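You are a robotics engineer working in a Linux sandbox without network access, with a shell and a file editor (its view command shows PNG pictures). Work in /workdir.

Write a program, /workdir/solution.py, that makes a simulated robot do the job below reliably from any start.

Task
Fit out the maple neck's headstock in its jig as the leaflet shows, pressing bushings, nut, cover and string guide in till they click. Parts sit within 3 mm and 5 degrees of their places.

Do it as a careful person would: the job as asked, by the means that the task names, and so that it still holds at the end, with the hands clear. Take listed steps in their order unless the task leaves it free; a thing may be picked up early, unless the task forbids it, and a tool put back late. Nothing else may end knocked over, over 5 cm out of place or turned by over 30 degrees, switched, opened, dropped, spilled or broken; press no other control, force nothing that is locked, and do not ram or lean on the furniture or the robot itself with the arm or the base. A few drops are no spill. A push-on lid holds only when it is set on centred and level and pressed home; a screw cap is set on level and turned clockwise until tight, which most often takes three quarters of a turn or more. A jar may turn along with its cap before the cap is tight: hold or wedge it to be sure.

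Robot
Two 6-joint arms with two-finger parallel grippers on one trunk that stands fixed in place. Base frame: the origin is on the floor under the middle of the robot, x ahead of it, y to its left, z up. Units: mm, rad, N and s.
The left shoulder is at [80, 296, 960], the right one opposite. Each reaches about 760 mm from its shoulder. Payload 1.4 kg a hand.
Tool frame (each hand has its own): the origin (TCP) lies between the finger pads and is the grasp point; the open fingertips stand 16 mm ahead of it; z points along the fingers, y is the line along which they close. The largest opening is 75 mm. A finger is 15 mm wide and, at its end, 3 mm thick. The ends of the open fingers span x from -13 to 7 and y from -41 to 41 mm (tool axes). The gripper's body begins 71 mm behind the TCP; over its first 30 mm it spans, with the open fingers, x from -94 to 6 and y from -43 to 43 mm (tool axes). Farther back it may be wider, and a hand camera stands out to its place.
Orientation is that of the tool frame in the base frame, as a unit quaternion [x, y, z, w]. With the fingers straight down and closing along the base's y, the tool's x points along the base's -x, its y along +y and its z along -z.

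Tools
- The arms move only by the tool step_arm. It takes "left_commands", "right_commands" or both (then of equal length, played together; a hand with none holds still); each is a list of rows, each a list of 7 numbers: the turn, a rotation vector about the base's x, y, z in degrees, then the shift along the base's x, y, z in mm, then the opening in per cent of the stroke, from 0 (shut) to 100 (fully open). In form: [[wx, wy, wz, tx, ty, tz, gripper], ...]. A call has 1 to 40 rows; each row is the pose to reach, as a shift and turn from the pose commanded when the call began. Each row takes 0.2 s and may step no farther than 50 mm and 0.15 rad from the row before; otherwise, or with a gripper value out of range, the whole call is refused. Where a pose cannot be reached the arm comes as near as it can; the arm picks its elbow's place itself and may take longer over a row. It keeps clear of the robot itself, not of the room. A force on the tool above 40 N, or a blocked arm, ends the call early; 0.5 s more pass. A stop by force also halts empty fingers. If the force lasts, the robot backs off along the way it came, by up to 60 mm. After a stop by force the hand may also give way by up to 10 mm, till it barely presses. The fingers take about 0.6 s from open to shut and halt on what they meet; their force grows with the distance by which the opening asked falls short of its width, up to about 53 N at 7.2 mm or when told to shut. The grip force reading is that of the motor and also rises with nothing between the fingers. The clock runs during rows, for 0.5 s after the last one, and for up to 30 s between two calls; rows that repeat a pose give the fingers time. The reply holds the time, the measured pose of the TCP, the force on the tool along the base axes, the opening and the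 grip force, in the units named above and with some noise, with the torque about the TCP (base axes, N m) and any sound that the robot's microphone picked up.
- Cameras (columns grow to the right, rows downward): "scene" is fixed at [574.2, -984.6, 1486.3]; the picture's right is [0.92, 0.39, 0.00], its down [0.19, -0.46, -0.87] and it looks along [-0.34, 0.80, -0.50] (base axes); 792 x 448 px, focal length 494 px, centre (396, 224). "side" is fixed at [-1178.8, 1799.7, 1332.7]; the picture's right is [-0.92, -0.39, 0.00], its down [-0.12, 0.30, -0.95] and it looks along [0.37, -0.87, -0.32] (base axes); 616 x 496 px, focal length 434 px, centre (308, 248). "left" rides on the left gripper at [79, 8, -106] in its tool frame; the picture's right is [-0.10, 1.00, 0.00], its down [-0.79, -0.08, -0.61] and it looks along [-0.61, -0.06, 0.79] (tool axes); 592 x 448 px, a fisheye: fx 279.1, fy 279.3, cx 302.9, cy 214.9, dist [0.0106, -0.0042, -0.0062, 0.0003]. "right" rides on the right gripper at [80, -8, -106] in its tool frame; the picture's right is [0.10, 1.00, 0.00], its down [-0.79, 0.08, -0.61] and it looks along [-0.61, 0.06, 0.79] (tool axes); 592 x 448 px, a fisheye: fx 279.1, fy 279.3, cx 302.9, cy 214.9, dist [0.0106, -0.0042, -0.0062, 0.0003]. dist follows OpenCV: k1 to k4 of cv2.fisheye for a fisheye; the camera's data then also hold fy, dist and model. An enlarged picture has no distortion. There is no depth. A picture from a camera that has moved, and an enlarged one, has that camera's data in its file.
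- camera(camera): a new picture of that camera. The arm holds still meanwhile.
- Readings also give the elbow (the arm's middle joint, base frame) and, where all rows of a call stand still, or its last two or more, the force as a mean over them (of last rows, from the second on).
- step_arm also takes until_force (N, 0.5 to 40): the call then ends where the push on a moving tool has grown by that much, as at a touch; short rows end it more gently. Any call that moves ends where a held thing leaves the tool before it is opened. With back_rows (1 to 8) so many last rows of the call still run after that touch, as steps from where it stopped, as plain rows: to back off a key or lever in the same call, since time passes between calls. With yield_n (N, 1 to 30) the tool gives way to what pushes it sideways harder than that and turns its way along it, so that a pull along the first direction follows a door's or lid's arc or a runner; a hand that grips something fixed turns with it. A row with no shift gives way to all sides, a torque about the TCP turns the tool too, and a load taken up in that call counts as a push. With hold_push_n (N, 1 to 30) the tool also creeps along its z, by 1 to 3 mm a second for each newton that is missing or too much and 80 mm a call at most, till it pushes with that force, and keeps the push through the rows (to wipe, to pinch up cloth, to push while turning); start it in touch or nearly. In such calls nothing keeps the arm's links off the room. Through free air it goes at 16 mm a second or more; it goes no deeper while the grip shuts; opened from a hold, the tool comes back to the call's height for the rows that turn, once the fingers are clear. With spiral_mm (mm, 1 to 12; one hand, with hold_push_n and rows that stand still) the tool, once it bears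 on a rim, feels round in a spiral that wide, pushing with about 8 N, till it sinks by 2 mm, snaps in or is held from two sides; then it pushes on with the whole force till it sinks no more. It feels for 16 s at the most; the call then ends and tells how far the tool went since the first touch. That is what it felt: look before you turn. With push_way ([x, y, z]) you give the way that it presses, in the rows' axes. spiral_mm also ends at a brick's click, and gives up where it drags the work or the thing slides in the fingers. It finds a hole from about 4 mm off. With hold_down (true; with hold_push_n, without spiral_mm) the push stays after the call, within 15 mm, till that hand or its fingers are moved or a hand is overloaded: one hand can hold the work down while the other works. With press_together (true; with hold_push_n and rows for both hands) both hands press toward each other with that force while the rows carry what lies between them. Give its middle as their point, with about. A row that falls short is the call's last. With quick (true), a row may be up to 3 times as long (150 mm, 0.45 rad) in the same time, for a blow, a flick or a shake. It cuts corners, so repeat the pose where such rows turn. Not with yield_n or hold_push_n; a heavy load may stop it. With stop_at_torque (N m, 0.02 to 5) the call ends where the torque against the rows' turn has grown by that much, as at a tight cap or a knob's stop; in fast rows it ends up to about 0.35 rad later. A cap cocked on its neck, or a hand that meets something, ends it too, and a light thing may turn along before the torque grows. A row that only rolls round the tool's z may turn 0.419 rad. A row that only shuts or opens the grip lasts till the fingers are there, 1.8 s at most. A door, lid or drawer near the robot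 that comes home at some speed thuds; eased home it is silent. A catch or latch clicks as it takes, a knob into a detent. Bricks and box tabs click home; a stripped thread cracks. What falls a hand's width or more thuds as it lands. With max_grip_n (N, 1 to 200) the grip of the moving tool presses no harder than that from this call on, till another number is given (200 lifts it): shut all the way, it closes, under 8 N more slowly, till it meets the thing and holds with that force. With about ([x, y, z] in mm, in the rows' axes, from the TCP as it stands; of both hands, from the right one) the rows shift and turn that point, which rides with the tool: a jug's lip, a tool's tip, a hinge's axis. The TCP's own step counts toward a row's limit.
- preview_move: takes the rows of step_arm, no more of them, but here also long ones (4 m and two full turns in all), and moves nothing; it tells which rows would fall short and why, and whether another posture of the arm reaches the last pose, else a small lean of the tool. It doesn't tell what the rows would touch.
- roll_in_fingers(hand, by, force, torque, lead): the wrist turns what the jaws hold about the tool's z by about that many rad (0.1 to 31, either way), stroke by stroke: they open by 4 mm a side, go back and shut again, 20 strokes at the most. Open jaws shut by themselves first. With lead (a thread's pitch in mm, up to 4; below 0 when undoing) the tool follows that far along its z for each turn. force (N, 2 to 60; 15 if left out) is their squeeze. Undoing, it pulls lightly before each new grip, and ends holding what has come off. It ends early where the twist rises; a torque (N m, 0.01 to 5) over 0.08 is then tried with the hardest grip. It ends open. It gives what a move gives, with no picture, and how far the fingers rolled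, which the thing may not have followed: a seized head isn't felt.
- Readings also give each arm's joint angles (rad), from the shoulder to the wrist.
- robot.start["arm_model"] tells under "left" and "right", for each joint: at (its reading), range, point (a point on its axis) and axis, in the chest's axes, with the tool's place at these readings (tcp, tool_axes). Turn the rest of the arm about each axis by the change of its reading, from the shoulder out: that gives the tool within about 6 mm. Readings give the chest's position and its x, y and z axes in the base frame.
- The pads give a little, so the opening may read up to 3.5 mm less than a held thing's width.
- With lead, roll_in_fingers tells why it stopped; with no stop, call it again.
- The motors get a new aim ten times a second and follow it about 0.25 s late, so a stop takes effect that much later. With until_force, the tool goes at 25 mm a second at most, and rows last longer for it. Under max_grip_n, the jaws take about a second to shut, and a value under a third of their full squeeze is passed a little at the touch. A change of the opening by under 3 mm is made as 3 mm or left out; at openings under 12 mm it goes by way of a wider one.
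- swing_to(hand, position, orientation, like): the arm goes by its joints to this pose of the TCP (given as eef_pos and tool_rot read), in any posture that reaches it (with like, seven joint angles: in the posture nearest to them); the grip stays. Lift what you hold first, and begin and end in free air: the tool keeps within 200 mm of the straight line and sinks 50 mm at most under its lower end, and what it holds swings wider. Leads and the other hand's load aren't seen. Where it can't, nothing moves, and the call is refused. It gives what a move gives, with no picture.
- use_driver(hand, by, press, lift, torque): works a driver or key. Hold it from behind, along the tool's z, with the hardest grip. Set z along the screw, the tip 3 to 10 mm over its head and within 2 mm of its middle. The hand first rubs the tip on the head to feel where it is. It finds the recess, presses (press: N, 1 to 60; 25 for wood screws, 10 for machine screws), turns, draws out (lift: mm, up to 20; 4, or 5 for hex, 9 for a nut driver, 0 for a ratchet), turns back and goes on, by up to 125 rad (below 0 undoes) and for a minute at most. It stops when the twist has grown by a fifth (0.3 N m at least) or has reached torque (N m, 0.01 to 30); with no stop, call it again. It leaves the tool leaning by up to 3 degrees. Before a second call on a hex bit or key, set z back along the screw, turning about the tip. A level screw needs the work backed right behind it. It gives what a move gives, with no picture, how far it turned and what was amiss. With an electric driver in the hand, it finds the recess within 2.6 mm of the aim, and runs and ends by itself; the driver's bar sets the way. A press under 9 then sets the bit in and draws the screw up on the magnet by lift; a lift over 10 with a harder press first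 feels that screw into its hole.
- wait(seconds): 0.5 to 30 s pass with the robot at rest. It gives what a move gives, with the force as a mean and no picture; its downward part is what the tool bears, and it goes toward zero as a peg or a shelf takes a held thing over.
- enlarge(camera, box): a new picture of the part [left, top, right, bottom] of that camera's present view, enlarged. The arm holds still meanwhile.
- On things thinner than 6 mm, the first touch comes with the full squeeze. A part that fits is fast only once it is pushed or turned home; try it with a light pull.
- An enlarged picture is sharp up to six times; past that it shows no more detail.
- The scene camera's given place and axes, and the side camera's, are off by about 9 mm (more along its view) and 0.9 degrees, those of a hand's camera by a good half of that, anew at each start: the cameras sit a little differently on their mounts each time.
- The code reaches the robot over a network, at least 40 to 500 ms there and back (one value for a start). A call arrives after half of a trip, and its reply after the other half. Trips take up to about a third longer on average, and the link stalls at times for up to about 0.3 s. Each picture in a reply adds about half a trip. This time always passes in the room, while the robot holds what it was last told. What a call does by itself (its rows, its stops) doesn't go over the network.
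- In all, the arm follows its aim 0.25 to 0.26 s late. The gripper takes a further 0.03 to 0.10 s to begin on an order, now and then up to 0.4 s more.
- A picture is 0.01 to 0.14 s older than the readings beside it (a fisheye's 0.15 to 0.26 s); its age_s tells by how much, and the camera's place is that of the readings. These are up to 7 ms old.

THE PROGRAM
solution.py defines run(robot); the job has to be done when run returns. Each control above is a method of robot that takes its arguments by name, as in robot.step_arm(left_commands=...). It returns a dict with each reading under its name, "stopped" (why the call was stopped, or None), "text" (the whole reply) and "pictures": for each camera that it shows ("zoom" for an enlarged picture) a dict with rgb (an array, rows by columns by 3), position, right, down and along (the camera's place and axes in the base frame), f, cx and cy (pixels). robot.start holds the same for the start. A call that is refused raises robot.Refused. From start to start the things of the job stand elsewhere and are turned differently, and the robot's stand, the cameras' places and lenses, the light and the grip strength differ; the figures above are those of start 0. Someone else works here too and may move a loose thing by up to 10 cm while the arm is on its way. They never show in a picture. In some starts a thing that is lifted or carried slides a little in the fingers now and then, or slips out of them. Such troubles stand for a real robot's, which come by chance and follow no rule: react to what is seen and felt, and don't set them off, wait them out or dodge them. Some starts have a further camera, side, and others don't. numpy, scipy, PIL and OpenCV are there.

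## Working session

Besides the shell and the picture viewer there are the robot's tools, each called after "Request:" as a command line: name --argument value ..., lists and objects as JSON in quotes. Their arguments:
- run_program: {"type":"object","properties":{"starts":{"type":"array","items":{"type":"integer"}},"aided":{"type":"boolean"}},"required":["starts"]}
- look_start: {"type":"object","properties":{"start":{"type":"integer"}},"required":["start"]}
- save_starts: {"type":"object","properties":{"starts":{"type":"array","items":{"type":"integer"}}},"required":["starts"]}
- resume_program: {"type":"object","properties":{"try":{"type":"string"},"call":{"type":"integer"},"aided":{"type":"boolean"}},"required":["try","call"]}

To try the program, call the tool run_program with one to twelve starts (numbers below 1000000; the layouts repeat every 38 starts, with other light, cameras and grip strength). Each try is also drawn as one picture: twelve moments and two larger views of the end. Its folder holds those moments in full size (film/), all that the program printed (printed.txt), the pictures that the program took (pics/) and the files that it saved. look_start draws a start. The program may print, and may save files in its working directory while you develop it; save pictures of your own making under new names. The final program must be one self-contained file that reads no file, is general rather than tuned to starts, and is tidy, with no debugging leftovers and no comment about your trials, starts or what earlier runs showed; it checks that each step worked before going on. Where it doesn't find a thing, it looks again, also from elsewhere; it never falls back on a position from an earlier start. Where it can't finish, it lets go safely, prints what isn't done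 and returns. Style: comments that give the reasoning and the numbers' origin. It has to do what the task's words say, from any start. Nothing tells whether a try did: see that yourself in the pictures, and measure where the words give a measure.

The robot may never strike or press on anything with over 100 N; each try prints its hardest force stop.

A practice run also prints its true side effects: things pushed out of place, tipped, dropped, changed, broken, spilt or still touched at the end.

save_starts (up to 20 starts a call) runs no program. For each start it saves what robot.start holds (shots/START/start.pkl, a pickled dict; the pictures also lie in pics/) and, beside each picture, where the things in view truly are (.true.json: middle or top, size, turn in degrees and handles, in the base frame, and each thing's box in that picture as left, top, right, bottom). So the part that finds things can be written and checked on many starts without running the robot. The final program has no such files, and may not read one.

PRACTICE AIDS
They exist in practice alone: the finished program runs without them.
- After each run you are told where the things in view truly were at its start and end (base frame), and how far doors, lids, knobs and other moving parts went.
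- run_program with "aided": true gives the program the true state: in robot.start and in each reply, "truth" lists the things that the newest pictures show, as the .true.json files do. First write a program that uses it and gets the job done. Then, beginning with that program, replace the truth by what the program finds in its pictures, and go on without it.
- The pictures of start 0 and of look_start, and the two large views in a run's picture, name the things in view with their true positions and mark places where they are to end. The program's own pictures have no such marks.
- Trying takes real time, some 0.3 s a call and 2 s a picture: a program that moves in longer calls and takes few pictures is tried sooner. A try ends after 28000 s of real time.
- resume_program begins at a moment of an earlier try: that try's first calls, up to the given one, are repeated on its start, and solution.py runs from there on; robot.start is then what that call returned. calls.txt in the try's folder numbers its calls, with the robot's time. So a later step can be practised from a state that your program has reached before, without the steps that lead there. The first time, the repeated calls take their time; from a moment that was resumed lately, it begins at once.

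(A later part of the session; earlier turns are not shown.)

```bash
cd /workdir; cat dev/src/h_neck.py dev/src/i_run.py; cat dev/log.py dev/mk.sh dev/ed.py dev/lib.py dev/stat.py
```

```text
# --------------------------------------------------------------------------- carrying the neck

NECK_OPENING = 62.0


def neck_grip(bench, arm, places, side, ends):
    """The best grip (tool pose in the neck's frame) across the neck, at one of the places along it.

    It must serve at both `ends` of the move. A far jig is reached only with the fingers slanting
    outward: leaning, which the neck's round back suits, or tilted along it and skewed.
    """
    grid = np.array(list(itertools.product(places, range(-10, 36, 5), (0, 8, 16), range(0, 21, 5))))
    grips = np.array([shift(y=y) @ pinch(20, max(8, 2.5 + 31 * np.sin(np.radians(lean))), tilt, side * (90 - skew), -side * lean)
                      for y, tilt, skew, lean in grid])
    room = np.min([arm.room(raised(T, up) @ grips) for T in ends for up in (0, CRUISE - T[2, 3])], 0)
    tools = np.array([T @ grips for T in ends])
    points = hand_points(NECK_OPENING) @ np.swapaxes(tools[..., :3, :3], -1, -2) + tools[..., None, :3, 3]
    clear = bench.clearance(points, bench.neck).min((0, 2))
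    cost = (3 * np.maximum(0, 1 - room / 0.3) ** 2 + 3 * np.maximum(0, 1 - clear) ** 2
            + (((grid - (places[0], 0, 0, 0)) / (150, 50, 14, 20)) ** 2).sum(1))
    if cost.min() > 20:
        raise Failure(f'the {arm.side} arm has no grip on the neck')
    print('neck grip', arm.side, grid[cost.argmin()], cost.min(), room[cost.argmin()], clear[cost.argmin()])  # DEV
    return grips[cost.argmin()]


class NeckCarry:
    """Both hands take the neck from the bench to the jig."""

    POSTS = POCKET + HEADS.top - NECK_SEAT  # how far above its seat the neck meets the posts
    LOAD = 2.5  # N on each hand, from how far the arms sink under it

    def __init__(self, eyes):
        self.eyes, self.bench, self.arms = eyes, eyes.bench, eyes.arms
        heads = [head.T for head in self.bench.all_of(HEADS)]
        self.start, self.seat = self.bench.neck.T, raised(self.bench.jig.T, NECK_SEAT)
        self.seat[:2, 3] = np.mean([carry(T, (0, 0, 30)) for T in heads], 0)[:2]
        # With the neck over the jig, only the buttons show beside it.
        self.buttons = Shape([Solid(carry(inv(self.seat) @ T, HEAD.solids[-1].points), WHITE) for T in heads], step=0.5)
        self.bias = np.zeros((2, 3))  # what each hand's aim has been found to need

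    def see(self, arm, T, spread, reach):
        view = hide_fingers(arm.look(around(carry(arm.tool(), (25, 0, 0)), 90)))
        fit = Fit(NECK, [view], T, spread, reach, frame=shift(*view.tool[:3, 3]))
        if fit.support < 0.7:
            fit = locate(NECK, view, T, view.tool[:3, 3], 12, 3, (0, -5, -10) if arm.held is not None else (0,))
        print('   neck', arm.side, s6(inv(view.tool) @ fit.T @ inv(T) @ view.tool), '%.2f %d' % (fit.support, fit.count))  # DEV
        if fit.support < 0.6:
            raise Failure(f'the neck is not at the {arm.side} hand')
        return view, fit.T

    def take(self):
        grips = {arm: neck_grip(self.bench, arm, places, side, (self.start, self.seat))
                 for arm, places, side in zip(self.arms, ((135, 120, 160), (470, 440, 400)), (1, -1))}
        self.eyes.busy = list(self.arms)
        for arm in self.arms:
            arm.opening = NECK_OPENING
            arm.travel(raised(self.start @ grips[arm], 40), CRUISE + 30)
        seen = {}
        for arm in self.arms:
            seen[arm] = self.see(arm, self.start, (2, 2, 1, 0.005, 0.005, 0.01), 3.0)[1]
            arm.land(seen[arm] @ grips[arm], (0, 0, 0), (1.5, 1.2))
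        for arm in self.arms:
            arm.opening, arm.held = 0, inv(arm.tool()) @ seen[arm]
        run_arms({arm: [arm.q_aim] for arm in self.arms})
        print([arm.width for arm in self.arms])  # DEV
        for arm in self.arms:
            self.regard(arm)
            arm.load = self.LOAD

    @staticmethod
    def holds(arm):
        return arm.held is not None and 36 < arm.width < NECK_OPENING - 2

    def regard(self, arm):
        view, T = self.see(arm, arm.tool() @ arm.held, (2, 2, 2, 0.03, 0.05, 0.03), 3.0)
        arm.held = inv(view.tool) @ T
        return view

    def goals(self, T):
        return [shift(*bias) @ T @ inv(arm.held) for arm, bias in zip(self.arms, self.bias)]

    def bring(self, way, step):
        """Carry the neck through a list of poses."""
        plans = {arm: [arm.tool()] for arm in self.arms}
        for T in way:
            count = max(len(between(plans[arm][-1], goal, step)) for arm, goal in zip(self.arms, self.goals(T)))
            for arm, goal in zip(self.arms, self.goals(T)):
                plans[arm] += between(plans[arm][-1], goal, count=count)
        run_arms({arm: arm.aims(arm.through(poses[1:] + poses[-1:] * 2)) for arm, poses in plans.items()})
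        if not all(map(self.holds, self.arms)):
            raise Failure('a hand has lost the neck')

    def glide(self, T):
        for arm, goal in list(zip(self.arms, self.goals(T)))[::-1]:
            arm.glide(goal)

    def misses(self, height):
        """How far the headstock and the left hand are from their places with the neck at `height` over its seat."""
        right, left = self.arms
        view = self.regard(right)
        neck = view.tool @ right.held
        view.cover(HEADSTOCK_BODY, neck)
        fit = Fit(self.buttons, [view], self.seat, (2, 2, 0.7, 0.002, 0.002, 0.003), 4.0)
        seat = fit.T if fit.support > 0.6 and fit.count > 20 else self.seat
        head = (raised(seat, height) - neck)[:3, 3]
        heel = (raised(self.seat, height) @ inv(left.held) - left.tool())[:3, 3]
        heel[1] = head[1]
        print('   miss', height, head, heel, 'buttons', s6(inv(self.seat) @ fit.T), '%.2f %d' % (fit.support, fit.count))  # DEV
        return np.array([head, heel])

    def settle(self, height, within, rise):
        """Come down to `height` over the seat, again and again, till the holes are about `within` mm of the posts."""
        for count in range(1, 13):
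            self.bring([raised(self.seat, height + rise)] * 2 + [raised(self.seat, height + 3)], 4)
            self.glide(raised(self.seat, height))
            miss = self.misses(height)
            if max(norm(miss[0, :2]) / within, abs(miss[0, 2]) / 2.5, abs(miss[1, 0]) / 1.5) < 0.9 + 0.1 * count:
                return
            self.bias = np.clip(self.bias + miss * [[0.75], [1]] / (0.7 + 0.5 * min(count, 5)), -8, 8)

    def run(self):
        """Gives the neck's pose in the jig, where it lies free of the hands."""
        self.take()
        self.bring([raised(self.start, 15)], 5)
        # It crosses 14 mm above the posts.
        high = raised(self.seat, self.POSTS + 14)
        self.bring([raised(self.start, NECK_SEAT + self.POSTS + 14)] * 2, 15)
        for arm in self.arms:
            self.regard(arm)
        self.bring([high], 20)
        self.regard(self.arms[1])
        self.bias += 0.6 * self.misses(self.POSTS + 14)
        for _ in range(8):
            self.settle(self.POSTS + 3, 1.2, 6)
            self.bring([raised(self.seat, self.POSTS - 8)], 3)
            if self.misses(self.POSTS - 8)[0, 2] > -4.5:
                break
        else:
            raise Failure('the posts do not enter the holes')
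        for _ in range(4):
            self.bring([raised(self.seat, 15)], 3)  # the cradle's cheeks stand 12 mm high
            self.settle(3, 0.8, 5)
            for arm in self.arms:
                arm.load = 0
            self.bring([self.seat], 2)
            if self.misses(0)[:, 2].min() > -3:
                self.release()
                return self.seat
            for arm in self.arms:
                arm.load = self.LOAD
        raise Failure('the neck does not come down in the jig')

    def release(self):
        for arm in self.arms:
            arm.opening, arm.load, arm.held = NECK_OPENING, 0, None
        run_arms({arm: [arm.q] * 2 for arm in self.arms})
        for arm in self.arms:
            arm.move(raised(arm.tool(), 50), 10)

    def give_up(self):
        """Lay the neck back where it was taken or, if a hand has lost it, down where it is."""
        if all(map(self.holds, self.arms)):
            now = self.arms[0].tool() @ self.arms[0].held
            up = self.seat[2, 3] + self.POSTS + 14
            self.bring([raised(now, up - now[2, 3])], 4)
            self.bring([raised(self.start, up - BENCH)] * 2 + [raised(self.start, 10)], 15)
        for arm in filter(self.holds, self.arms):
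            arm.load = 0
            place = carry(arm.tool(), (0, 0, 0))
            depth = place[2] - inv(arm.held)[2, 3] - BENCH
            arm.move(raised(arm.tool(), -(depth if self.bench.beside(place, self.seat, JIG.bulk[0]) > 30 else depth - NECK_SEAT)), 4)
        self.release()

# --------------------------------------------------------------------------- the job

# The seats, in the jig's frame and in the neck's. The buttons point outward. The far row comes first.
HEAD_SEATS = [shift(x, y, POCKET) @ spin(z=0 if x > 0 else 180) for x, y in HOLES[::-1]]
NECK_SEATS = {BUSHINGS: [shift(x, y, HEADSTOCK - BUSHINGS.entry) for x, y in HOLES[::-1]],
              NUTS: [shift(*NUT_SLOT, FRETBOARD - NUTS.entry)],
              COVERS: [shift(*COVER_SLOT, HEADSTOCK - COVERS.entry)],
              GUIDES: [shift(*GUIDE_HOLE, HEADSTOCK - GUIDES.entry)]}


class Job(Hands):
    """The leaflet's steps."""

    def views_of(self, base, point):
        """Two views from different sides, which together tell heights."""
        views = []
        for yaw in (-35, 35):
            self.go(self.right, vantage(self.right, carry(base.T, point), 80, 10, yaw))
            views.append(self.lined_up(self.right, base, point, 80))
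        return views

    def fill(self, kind, base, seats, middle):
        """Fit a part in each seat, and check them all together."""
        parts = self.bench.all_of(kind)
        for _ in range(4):
            for seat in seats:
                if not any(part.seat is not None and norm((part.seat - seat)[:3, 3]) < 1 for part in parts):
                    self.install(kind, base, seat)
            views = self.views_of(base, middle)
            astray = [part for part in parts if not self.is_seated(views, part, base.T @ part.seat)]
            if not astray or kind.press is not None:
                return
            for part in astray:
                part.T = part.seat = None
            self.hunt(kind, carry(base.T, middle))
        raise Failure(f'not every {kind.name} stays in its place')

    def fit_heads(self):
        self.fill(HEADS, self.bench.jig, HEAD_SEATS, (0, 0, PLATE))

    def check_neck(self, T):
        """Measure the neck, which was left at about T, and see that a post stands in each of its holes."""
        bench, arm, middle = self.bench, self.right, (0, 20, HEADSTOCK)
        bench.neck = Thing(NECK, T)
        self.go(arm, vantage(arm, carry(T, middle), 70, 10))
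        view = bench.mask(arm.look(around(carry(T, middle), 70)))
        fit = Fit(NECK, [view], T, (3, 3, 1, 0.005, 0.01, 0.01), 3.0)
        print('neck', s6(inv(T) @ fit.T), '%.2f %d' % (fit.support, fit.count))  # DEV
        if fit.support < 0.6 or abs(fit.T[2, 3] - T[2, 3]) > 2.5:
            raise Failure('the neck does not lie in the jig')
        neck = bench.neck.T = fit.T
        view.uncover()
        hide_fingers(view)
        for head in bench.all_of(HEADS):
            post = neck @ shift(z=-NECK_SEAT) @ head.seat
            fit = Fit(POST, [view], post, (1.5, 1.5, 0.3, 0.002, 0.002, 0.002), 2.0, neck[2, 3] + HEADSTOCK + 0.5)
            print('post', s6(inv(post) @ fit.T), '%.2f %d' % (fit.support, fit.count))  # DEV
            if fit.support < 0.5:
                raise Failure('a post does not stand in its hole')
            head.T = fit.T

    def lower_neck(self):
        for attempt in range(4):
            if attempt:
                self.find_neck(self.bench.neck.T, 30)
                self.fit_heads()
            carrier = NeckCarry(self)
            try:
                T = carrier.run()
            except Failure as failure:
                print('MISHAP', failure)  # DEV
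                carrier.give_up()
            else:
                return self.check_neck(T)
        raise Failure('the neck does not go onto the jig')

    def fit_on_neck(self, kind):
        seats = NECK_SEATS[kind]
        self.fill(kind, self.bench.neck, seats, np.mean(seats, 0)[:3, 3])

    def finish(self):
        """Put down whatever is still in a hand, and take the hands away."""
        for arm in self.busy:
            if arm.held is not None:
                arm.travel(hand_at(raised(self.bench.jig.T @ shift(-170, arm.tool()[1, 3] - self.bench.jig.T[1, 3]), 45)[:3, 3]), CRUISE + 30)
                arm.grip(60)
        self.park()

    def steps(self):
        return [('finding the things', lambda: (self.calibrate(), self.survey())),
                ('the machine heads', self.fit_heads),
                ('the neck', self.lower_neck),
                ('the bushings', lambda: self.fit_on_neck(BUSHINGS)),
                ('the nut', lambda: self.fit_on_neck(NUTS)),
                ('the truss rod cover', lambda: self.fit_on_neck(COVERS)),
                ('the string guide', lambda: self.fit_on_neck(GUIDES))]


def run(robot):
    job = Job(robot)
    steps = job.steps()
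    try:
        while steps:
            steps[0][1]()
            checkpoint(job, str(8 - len(steps)))  # DEV
            steps.pop(0)
    except Failure as failure:
        print(f'Stopped: {failure}. Not done:', ', '.join(name for name, _ in steps))
    job.finish()
    if not steps:
        print('The headstock is fitted out.')

# ======================= development only
import pickle as _pk, time as _time
import builtins as _bi,sys as _sys
_out=open('dev.txt','w')
def print(*a,**k):
    _bi.print(*a,file=_out,flush=True)
    if str(a[0]).startswith(('Stopped','The head','calls')): _bi.print(*a)
_LOG={'calls':[],'views':[],'notes':[]}
class _Rec:
    def __init__(s,r): s._r=r;s.start=r.start;s.Refused=r.Refused;s.n=0
    def __getattr__(s,name):
        def f(**kw):
            s.n+=1;_LOG['n']=s.n
            try: r=getattr(s._r,name)(**kw)
            except Exception as e:
                _LOG['calls'].append((name,kw,{'error':str(e)}));raise
            _LOG['calls'].append((name,kw,{k:(v if k!='pictures' else {c:{a:b for a,b in p.items() if a!='rgb'} for c,p in v.items()}) for k,v in r.items()}))
            if name=='step_arm' and _LOG.get('talk',1):
                t=[l for l in r['text'].split('\n') if not l.startswith(('time_s','left_','right_','chest ','left joints','right joints','left joint','right joint'))]
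                if t: print('   #%d'%s.n,' | '.join(t)[:400])
            return r
        return f
_look=Arm.look
def _look2(self,*a,**k):
    v=_look(self,*a,**k);v.n=_LOG['n']
    _LOG['views'].append(dict(n=v.n,side=self.side,T=v.T,tool=v.tool,width=v.width,state=v.state,lens={a:b for a,b in v.lens.items() if a!='rgb'}))
    return v
Arm.look=_look2
_Fit=Fit.__init__
def _Fit2(self,shape,views,T,*a,**k):
    _Fit(self,shape,views,T,*a,**k)
    name=[n for n,s in globals().items() if s is shape]
    _LOG['notes'].append(dict(kind='fit',shape=name[0] if name else '?',views=[getattr(v,'n',0) for v in views],T0=T,T=self.T,support=self.support,count=self.count,a=a,k=k))
Fit.__init__=_Fit2
_run_arms=run_arms
def run_arms(plans,**k):
    before={a:(a.q.copy(),a.q_aim.copy()) for a in plans}
    try: return _run_arms(plans,**k)
    finally:
        import sys
        for a in plans: _LOG['notes'].append(dict(kind='run',n=_LOG['n'],side=a.side,who=[sys._getframe(i).f_code.co_name for i in (1,2,3)],q0=before[a][0],aim0=before[a][1],aims=np.array(plans[a]),q=a.q.copy(),tool=a.tool(),J=a.forward(a.q)[1],k=k))
np.set_printoptions(precision=2,suppress=True,linewidth=200)
def s6(T): s=six_of(T);return np.r_[s[:3],np.degrees(s[3:])]
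class _P(_pk.Pickler):
    def persistent_id(s,o):
        if isinstance(o,_Rec): return 'robot'
        if isinstance(o,(type,Shape)) or type(o).__name__ in ('function','Kind'):
            for n,g in globals().items():
                if g is o: return n
def checkpoint(obj,name):
    with open('ck_%s.pkl'%name,'wb') as f: _P(f).dump(obj)
    print('== checkpoint',name,'call',_LOG['n'])
def restore(robot,path):
    class U(_pk.Unpickler):
        def persistent_load(s,n): return robot if n=='robot' else globals()[n]
    return U(open(path,'rb')).load()
_run=run
def run(robot):
    t0=_time.time();rec=_Rec(robot)
    try: _run(rec)
    finally:
        _LOG['start']={k:(v if k!='pictures' else {c:{a:b for a,b in p.items() if a!='rgb'} for c,p in v.items()}) for k,v in robot.start.items()}
        _pk.dump(_LOG,open('log.pkl','wb'));print('calls',rec.n,'pics',len(_LOG['views']),'real %.0f s cpu %.0f s'%(_time.time()-t0,_time.process_time()))
#!/bin/sh
# dev build: sources + optional experiment + logging
cd /workdir; cat dev/src/*.py $@ dev/log.py > solution.py; python3 -c "import ast;ast.parse(open('solution.py').read())"; python3 -m pyflakes solution.py 2>/dev/null
def edit(p,*pairs):
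    p='/workdir/dev/src/'+p if '/' not in p else p
    s=open(p).read()
    for a,b in pairs:
        if isinstance(a,tuple):
            i=s.index(a[0]);j=s.index(a[1],i) if a[1] else len(s);s=s[:i]+b+s[j:]
        else:
            assert s.count(a)==1,(p,a,s.count(a))
            s=s.replace(a,b)
    open(p,'w').write(s)
import sys,glob,pickle,os,json,time
from PIL import Image,ImageDraw
for _f in sorted(glob.glob('/workdir/dev/src/*.py')): exec(compile(open(_f).read(),_f,'exec'))
np.set_printoptions(precision=2,suppress=True,linewidth=170)
def overlay(view,items,text='',floor=-1e9,out=None):
    a=np.array(view.lens['rgb']);a=np.where(view.clear[...,None]>0,a,(a*0.6+[0,0,70]).astype('u1'))
    im=Image.fromarray(a.astype('u1'));d=ImageDraw.Draw(im)
    for k,(sh,T) in enumerate(items):
        for u in view.edges(sh,T,floor)[2]: d.rectangle([u[0],u[1],u[0]+1,u[1]+1],fill=['red','lime','cyan','magenta'][k%4])
    d.text((3,3),text,fill='red')
    return im
def sheet(ims,cols,out='v/a.png',scale=1):
    w=max(i.width for i in ims);h=max(i.height for i in ims);M=Image.new('RGB',(w*cols,h*((len(ims)+cols-1)//cols)))
    for k,i in enumerate(ims): M.paste(i,(k%cols*w,k//cols*h))
    if scale!=1: M=M.resize((int(M.width*scale),int(M.height*scale)),Image.LANCZOS)
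    M.save(out)
def sfm_views():
    st,V,X=pickle.load(open('/workdir/dev/sfm3.pkl','rb'));Q,t,s=pickle.load(open('/workdir/dev/align.pkl','rb'))
    for v in V:
        T=np.eye(4);T[:3,3]=s*Q@v['P']+t;T[:3,:3]=Q@v['Rt'];v['T']=T
    return st,V
def camT(c):
    T=np.eye(4);T[:3,:3]=Rotation.from_matrix(np.array([c['right'],c['down'],c['along']]).T).as_matrix();T[:3,3]=c['position'];return T
def show6(T): s=six_of(T);return np.r_[s[:3],np.degrees(s[3:])]
from scipy.optimize import least_squares
from scipy.spatial import cKDTree
def measure(build,p0,views,fixed=(),reaches=(1.5,1,.6,.4,.3),floor=-1e9,quiet=False,sig=None):
    """build(p) -> list of (shape,T) or per-view list via callable; refines parameters"""
    names=[k for k in p0 if k not in fixed];x=np.array([p0[k] for k in names],float);x00=x.copy()
    P=lambda x:type('P',(),{**p0,**dict(zip(names,x))})
    def contours(x):
        items=build(P(x));out=[]
        for i,v in enumerate(views):
            it=items(i) if callable(items) else items
            e=[(v.edges(sh,T,floor),T) for sh,T in it]
            out.append((np.vstack([a[2] for a,T in e]),np.vstack([a[3] for a,T in e]),np.vstack([a[1] for a,T in e]),np.concatenate([v.lens['f']/carry(inv(v.T)@T,a[0])[:,2] for a,T in e])))
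        return out
    for rg in reaches:
        M=[]
        for v,(px,n,tone,sc) in zip(views,contours(x)):
            if len(px)<3: M.append(None);continue
            d,s=find_edges(v,px,n,tone,np.maximum(rg*sc,2));ok=s>0.06
            M.append((px[ok]+d[ok,None]*n[ok],px[ok],n[ok],sc[ok]))
        def res(x):
            r=[]
            for m,(px,n,tone,sc) in zip(M,contours(x)):
                if m is None or not len(m[0]): continue
                j=cKDTree(np.c_[px,n*8]).query(np.c_[m[1],m[2]*8])[1]
                nn=unit(n[j]+m[2]);r.append(((m[0]-px[j])*nn).sum(1)/m[3]*np.minimum(1,m[3]/5))
            return np.concatenate(r)
        r0=res(x);J=np.array([np.clip((res(x+0.05*e)-res(x-0.05*e))/0.1,-30,30) for e in np.eye(len(x))]).T;dx=np.zeros(len(x))
        for _ in range(10):
            w=1/(1+((r0+J@dx)/(rg/3))**2)**2;H=J.T@(J*w[:,None])+0.05*np.eye(len(x));dx=-np.linalg.solve(H,J.T@(r0*w)+0.05*(x-x00))
        x=x+dx
    sd=np.sqrt(np.diag(np.linalg.inv(H)))*0.15
    if not quiet: print(len(r0),'pts med %.3f'%np.median(np.abs(r0+J@dx)),' '.join('%s=%.2f%s'%(k,v,'(%.1f)'%s if s>0.1 else '') for k,v,s in zip(names,x,sd)))
    return P(x)
def crop(view,items,P,mm,out=440,floor=-1e9,text=''):
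    u=view.project(np.array(P,float));h=mm*view.lens['f']/norm(view.T[:3,3]-P)
    im=Image.fromarray(view.lens['rgb']).transform((out,out),Image.EXTENT,(u[0]-h+.5,u[1]-h+.5,u[0]+h+.5,u[1]+h+.5),Image.BICUBIC);d=ImageDraw.Draw(im)
    for k,(sh,T) in enumerate(items):
        for q in (view.edges(sh,T,floor)[2]-u+h)*out/2/h: d.rectangle([q[0]-.5,q[1]-.5,q[0]+.5,q[1]+.5],fill=['red','lime','cyan','magenta'][k%4])
    d.text((2,2),text,fill='red');return im
class Run:
    def __init__(s,n):
        s.dir=n if os.path.isdir(str(n)) else sorted(glob.glob('/workdir/runs/%03d_*'%int(n)))[0]
        s.log=pickle.load(open(s.dir+'/log.pkl','rb'))
        fs=[f for f in sorted(glob.glob(s.dir+'/pics/*.png'),key=lambda f:int(os.path.basename(f).split('_')[0])) if not os.path.basename(f).startswith('000_')]
        s.info={v['n']:v for v in s.log['views']};s.files={}
        k=max(0,len(fs)-len(s.log['views']))
        for v in s.log['views']:
            if k<len(fs): s.files[v['n']]=fs[k];k+=1
    def view(s,n,hide=None):
        v=s.info[n];w=View(dict(v['lens'],rgb=np.array(Image.open(s.files[n]).convert('RGB'))),v['T']);w.tool=v['tool'];w.width=v['width'];w.n=n;w.side=v['side'];w.state=v['state']
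        if hide is not None: hide_fingers(w,hide)
        return w
    def fits(s,lo=0,hi=1e9): return [f for f in s.log['notes'] if f['kind']=='fit' and lo<=f['views'][-1]<=hi]
    def show(s,lo,hi,cols=4,scale=.75,hide=1.5,out='v/a.png'):
        ims=[]
        for n in s.info:
            if lo<=n<=hi:
                fs=[f for f in s.fits(n,n) if f['shape']!='?']
                best={}
                for f in fs: best[f['shape'],tuple((f['T'][:2,3]/15).round())]=f
                ims.append(overlay(s.view(n,hide),[(globals()[f['shape']],f['T']) for f in best.values()],'%d '%n+' '.join('%s %.2f/%d'%(f['shape'],f['support'],f['count']) for f in best.values())))
        sheet(ims,cols,out,scale)
def load_ck(path):
    G=globals()
    class U(pickle.Unpickler):
        def persistent_load(s,n): return None if n=='robot' else G[n]
        def find_class(s,m,n):
            if m in('<run_path>','solution','__main__'):
                o=G[n.split('.')[0]]
                for a in n.split('.')[1:]: o=getattr(o,a)
                return o
            return super().find_class(m,n)
    return U(open(path,'rb')).load()
import sys,glob,re
for d in sorted(sum([glob.glob('/workdir/runs/%s*'%a) for a in sys.argv[1:]],[])):
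    try: L=open(d+'/dev.txt').read().split('\n')
    except FileNotFoundError: L=open(d+'/printed.txt').read().split('\n')
    out=[];cur=None;notes=[]
    for l in L:
        if l.startswith('move '):
            k=l.split()[1][0]+('' if 'True' in l else '>');cur=[k.replace('m','h').replace('t','c').replace('s','g'),0,''];out.append(cur)
        elif l.startswith('neck grip right'): cur=['N',0,''];out.append(cur)
        elif l.startswith('   sink') or l.startswith('   miss'): cur[1]+=1
        elif l.startswith('   press') and 'True' in l: cur[2]+='@'+l.split()[1]
        elif 'SLID' in l: cur[2]+='s'
        elif 'MISHAP' in l:
            notes.append(l[7:90])
            if cur: cur[2]+='!'
        elif l.startswith(('Stopped','Traceback','The headstock','calls ')): notes.append(l[:110])
    print(d.split('/')[-1],' '.join('%s%s%s'%(k,n or '',x) for k,n,x in out));print('      ',' | '.join(notes[-8:]))
```

```bash
cd /workdir; ls runs | tail -12; ls runs/036*start1* runs/036*_1 2>/dev/null | head -30; python3 dev/stat.py 035 036
```

```text
035_start0
035_start11
035_start5
035_start7
036_start0
036_start1
036_start2
036_start3
036_start4
036_start6
036_start7
036_start8
runs/036_start1:
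calls.txt
ck_1.pkl
ck_2.pkl
ck_3.pkl
ck_4.pkl
ck_5.pkl
ck_6.pkl
ck_7.pkl
dev.txt
film
film.png
log.pkl
pics
printed.txt
solution.py
035_start0 h1 h1 h1 h!
       the right arm cannot reach [ 592. -110.  810.] | Stopped: the right arm cannot reach [ 590. -109.  847.]. Not done: the machine heads, the neck, the bushings,  | calls 155 pics 62 real 150 s cpu 26 s
035_start11 h1 h1 h1 h1 h1 h1 N9 b1@23 b1@17 b1@20 b1@17 b> b2@20 b> b1@23 n3@14 c3s@17 g1@11
       The headstock is fitted out. | calls 773 pics 134 real 957 s cpu 49 s
035_start5 h1 h1 h1 h1 h1 h1 N7 b2@17 b> b2@23 b> b1@23 b> b1@20 b> b1@17 b> b1@17 n1@11 c3@14 g1
       The headstock is fitted out. | calls 725 pics 134 real 766 s cpu 66 s
035_start7 h1 h1 h1 h1 h! h! h! h! h! h! h! h1! h! h! h! h!
       the right arm cannot reach [ 562. -249.  805.] | the right arm cannot reach [ 563. -247.  806.] | the right arm cannot reach [ 564. -249.  806.] | the right arm cannot reach [ 564. -249.  805.] | the right arm cannot reach [ 563. -249.  806.] | the right arm cannot reach [ 564. -250.  799.] | Stopped: the right arm cannot reach [ 564. -250.  799.]. Not done: the machine heads, the neck, the bushings,  | calls 361 pics 92 real 325 s cpu 33 s
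036_start0 h1 h1 h1s h1s h1 h1 N! N! N! N!
       the neck is not at the right hand | the neck is not at the right hand | the neck is not at the right hand | the neck is not at the right hand | Stopped: the neck does not go onto the jig. Not done: the neck, the bushings, the nut, the truss rod cover, th | calls 329 pics 111 real 353 s cpu 49 s
036_start1 h1 h1 h1 h1 h1 h1 N19 b1@17 b1@21 b> b1@17 b> b1@17 b> b1@21 b> b1@17 n n1@17 c1@13 g1
       The headstock is fitted out. | calls 686 pics 142 real 770 s cpu 63 s
036_start2 h1s h1 h1 h1 h1s h> h1 N1! N!
       the right arm cannot reach [ 633. -119.  837.] | a move was stopped: stopped in row 10 (right hand): the held thing left the tool; t | Stopped: the neck is not made out. Not done: the neck, the bushings, the nut, the truss rod cover, the string  | calls 397 pics 186 real 434 s cpu 78 s
036_start3 h1 h1 h1! h4s!s h1 h1 h1 h1 h1s h1s N9! h3 h3s N! h2 h! h2s h2s! h1s h4ss h3s h3s h3ss h2 h! h! h! h! h! h! h! h! h! h! h4 h2 h1s
       the machine head is no longer where it was | the machine head is no longer where it was | the machine head is no longer where it was | the machine head is no longer where it was | the machine head is no longer where it was | the machine head is no longer where it was | Stopped: not every machine head stays in its place. Not done: the neck, the bushings, the nut, the truss rod c | calls 1031 pics 268 real 895 s cpu 100 s
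036_start4 h1 h1 h1 h1 h1 h1 N37! N27 b> b1@17 b> b1@25 b> b1@21 b> b1@17 b> b1@17 b> b1@21 n1! n
       the neck is not at the right hand | a move was stopped: stopped in row 3 (right hand): the arm was blocked (hand on som | Stopped: the nut lies where the hands cannot take it. Not done: the nut, the truss rod cover, the string guide | calls 895 pics 199 real 891 s cpu 84 s
036_start6 h1 h1 h1 h1! h! h6s h1s h1 N! N3! N! N3!
       the machine head is not home | the machine head is no longer where it was | the neck is not at the right hand | the neck is not at the right hand | the neck is not at the right hand | the neck is not at the right hand | Stopped: the neck does not go onto the jig. Not done: the neck, the bushings, the nut, the truss rod cover, th | calls 417 pics 130 real 457 s cpu 49 s
036_start7 h1 h1 h1 h1 h1 h1 N1!
       the right arm cannot reach [ 597. -123.  839.] | Stopped: the right arm cannot reach [ 374. -241.  840.]. Not done: the neck, the bushings, the nut, the truss  | calls 235 pics 78 real 246 s cpu 27 s
036_start8 h1 h1 h1 h1 h1 h1 N7 b2@21 b1@17 b1@17 b1@21 b> b2@21 b> b1@17 n1@17 c1@17 g1@13
       The headstock is fitted out. | calls 605 pics 128 real 616 s cpu 52 s
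```

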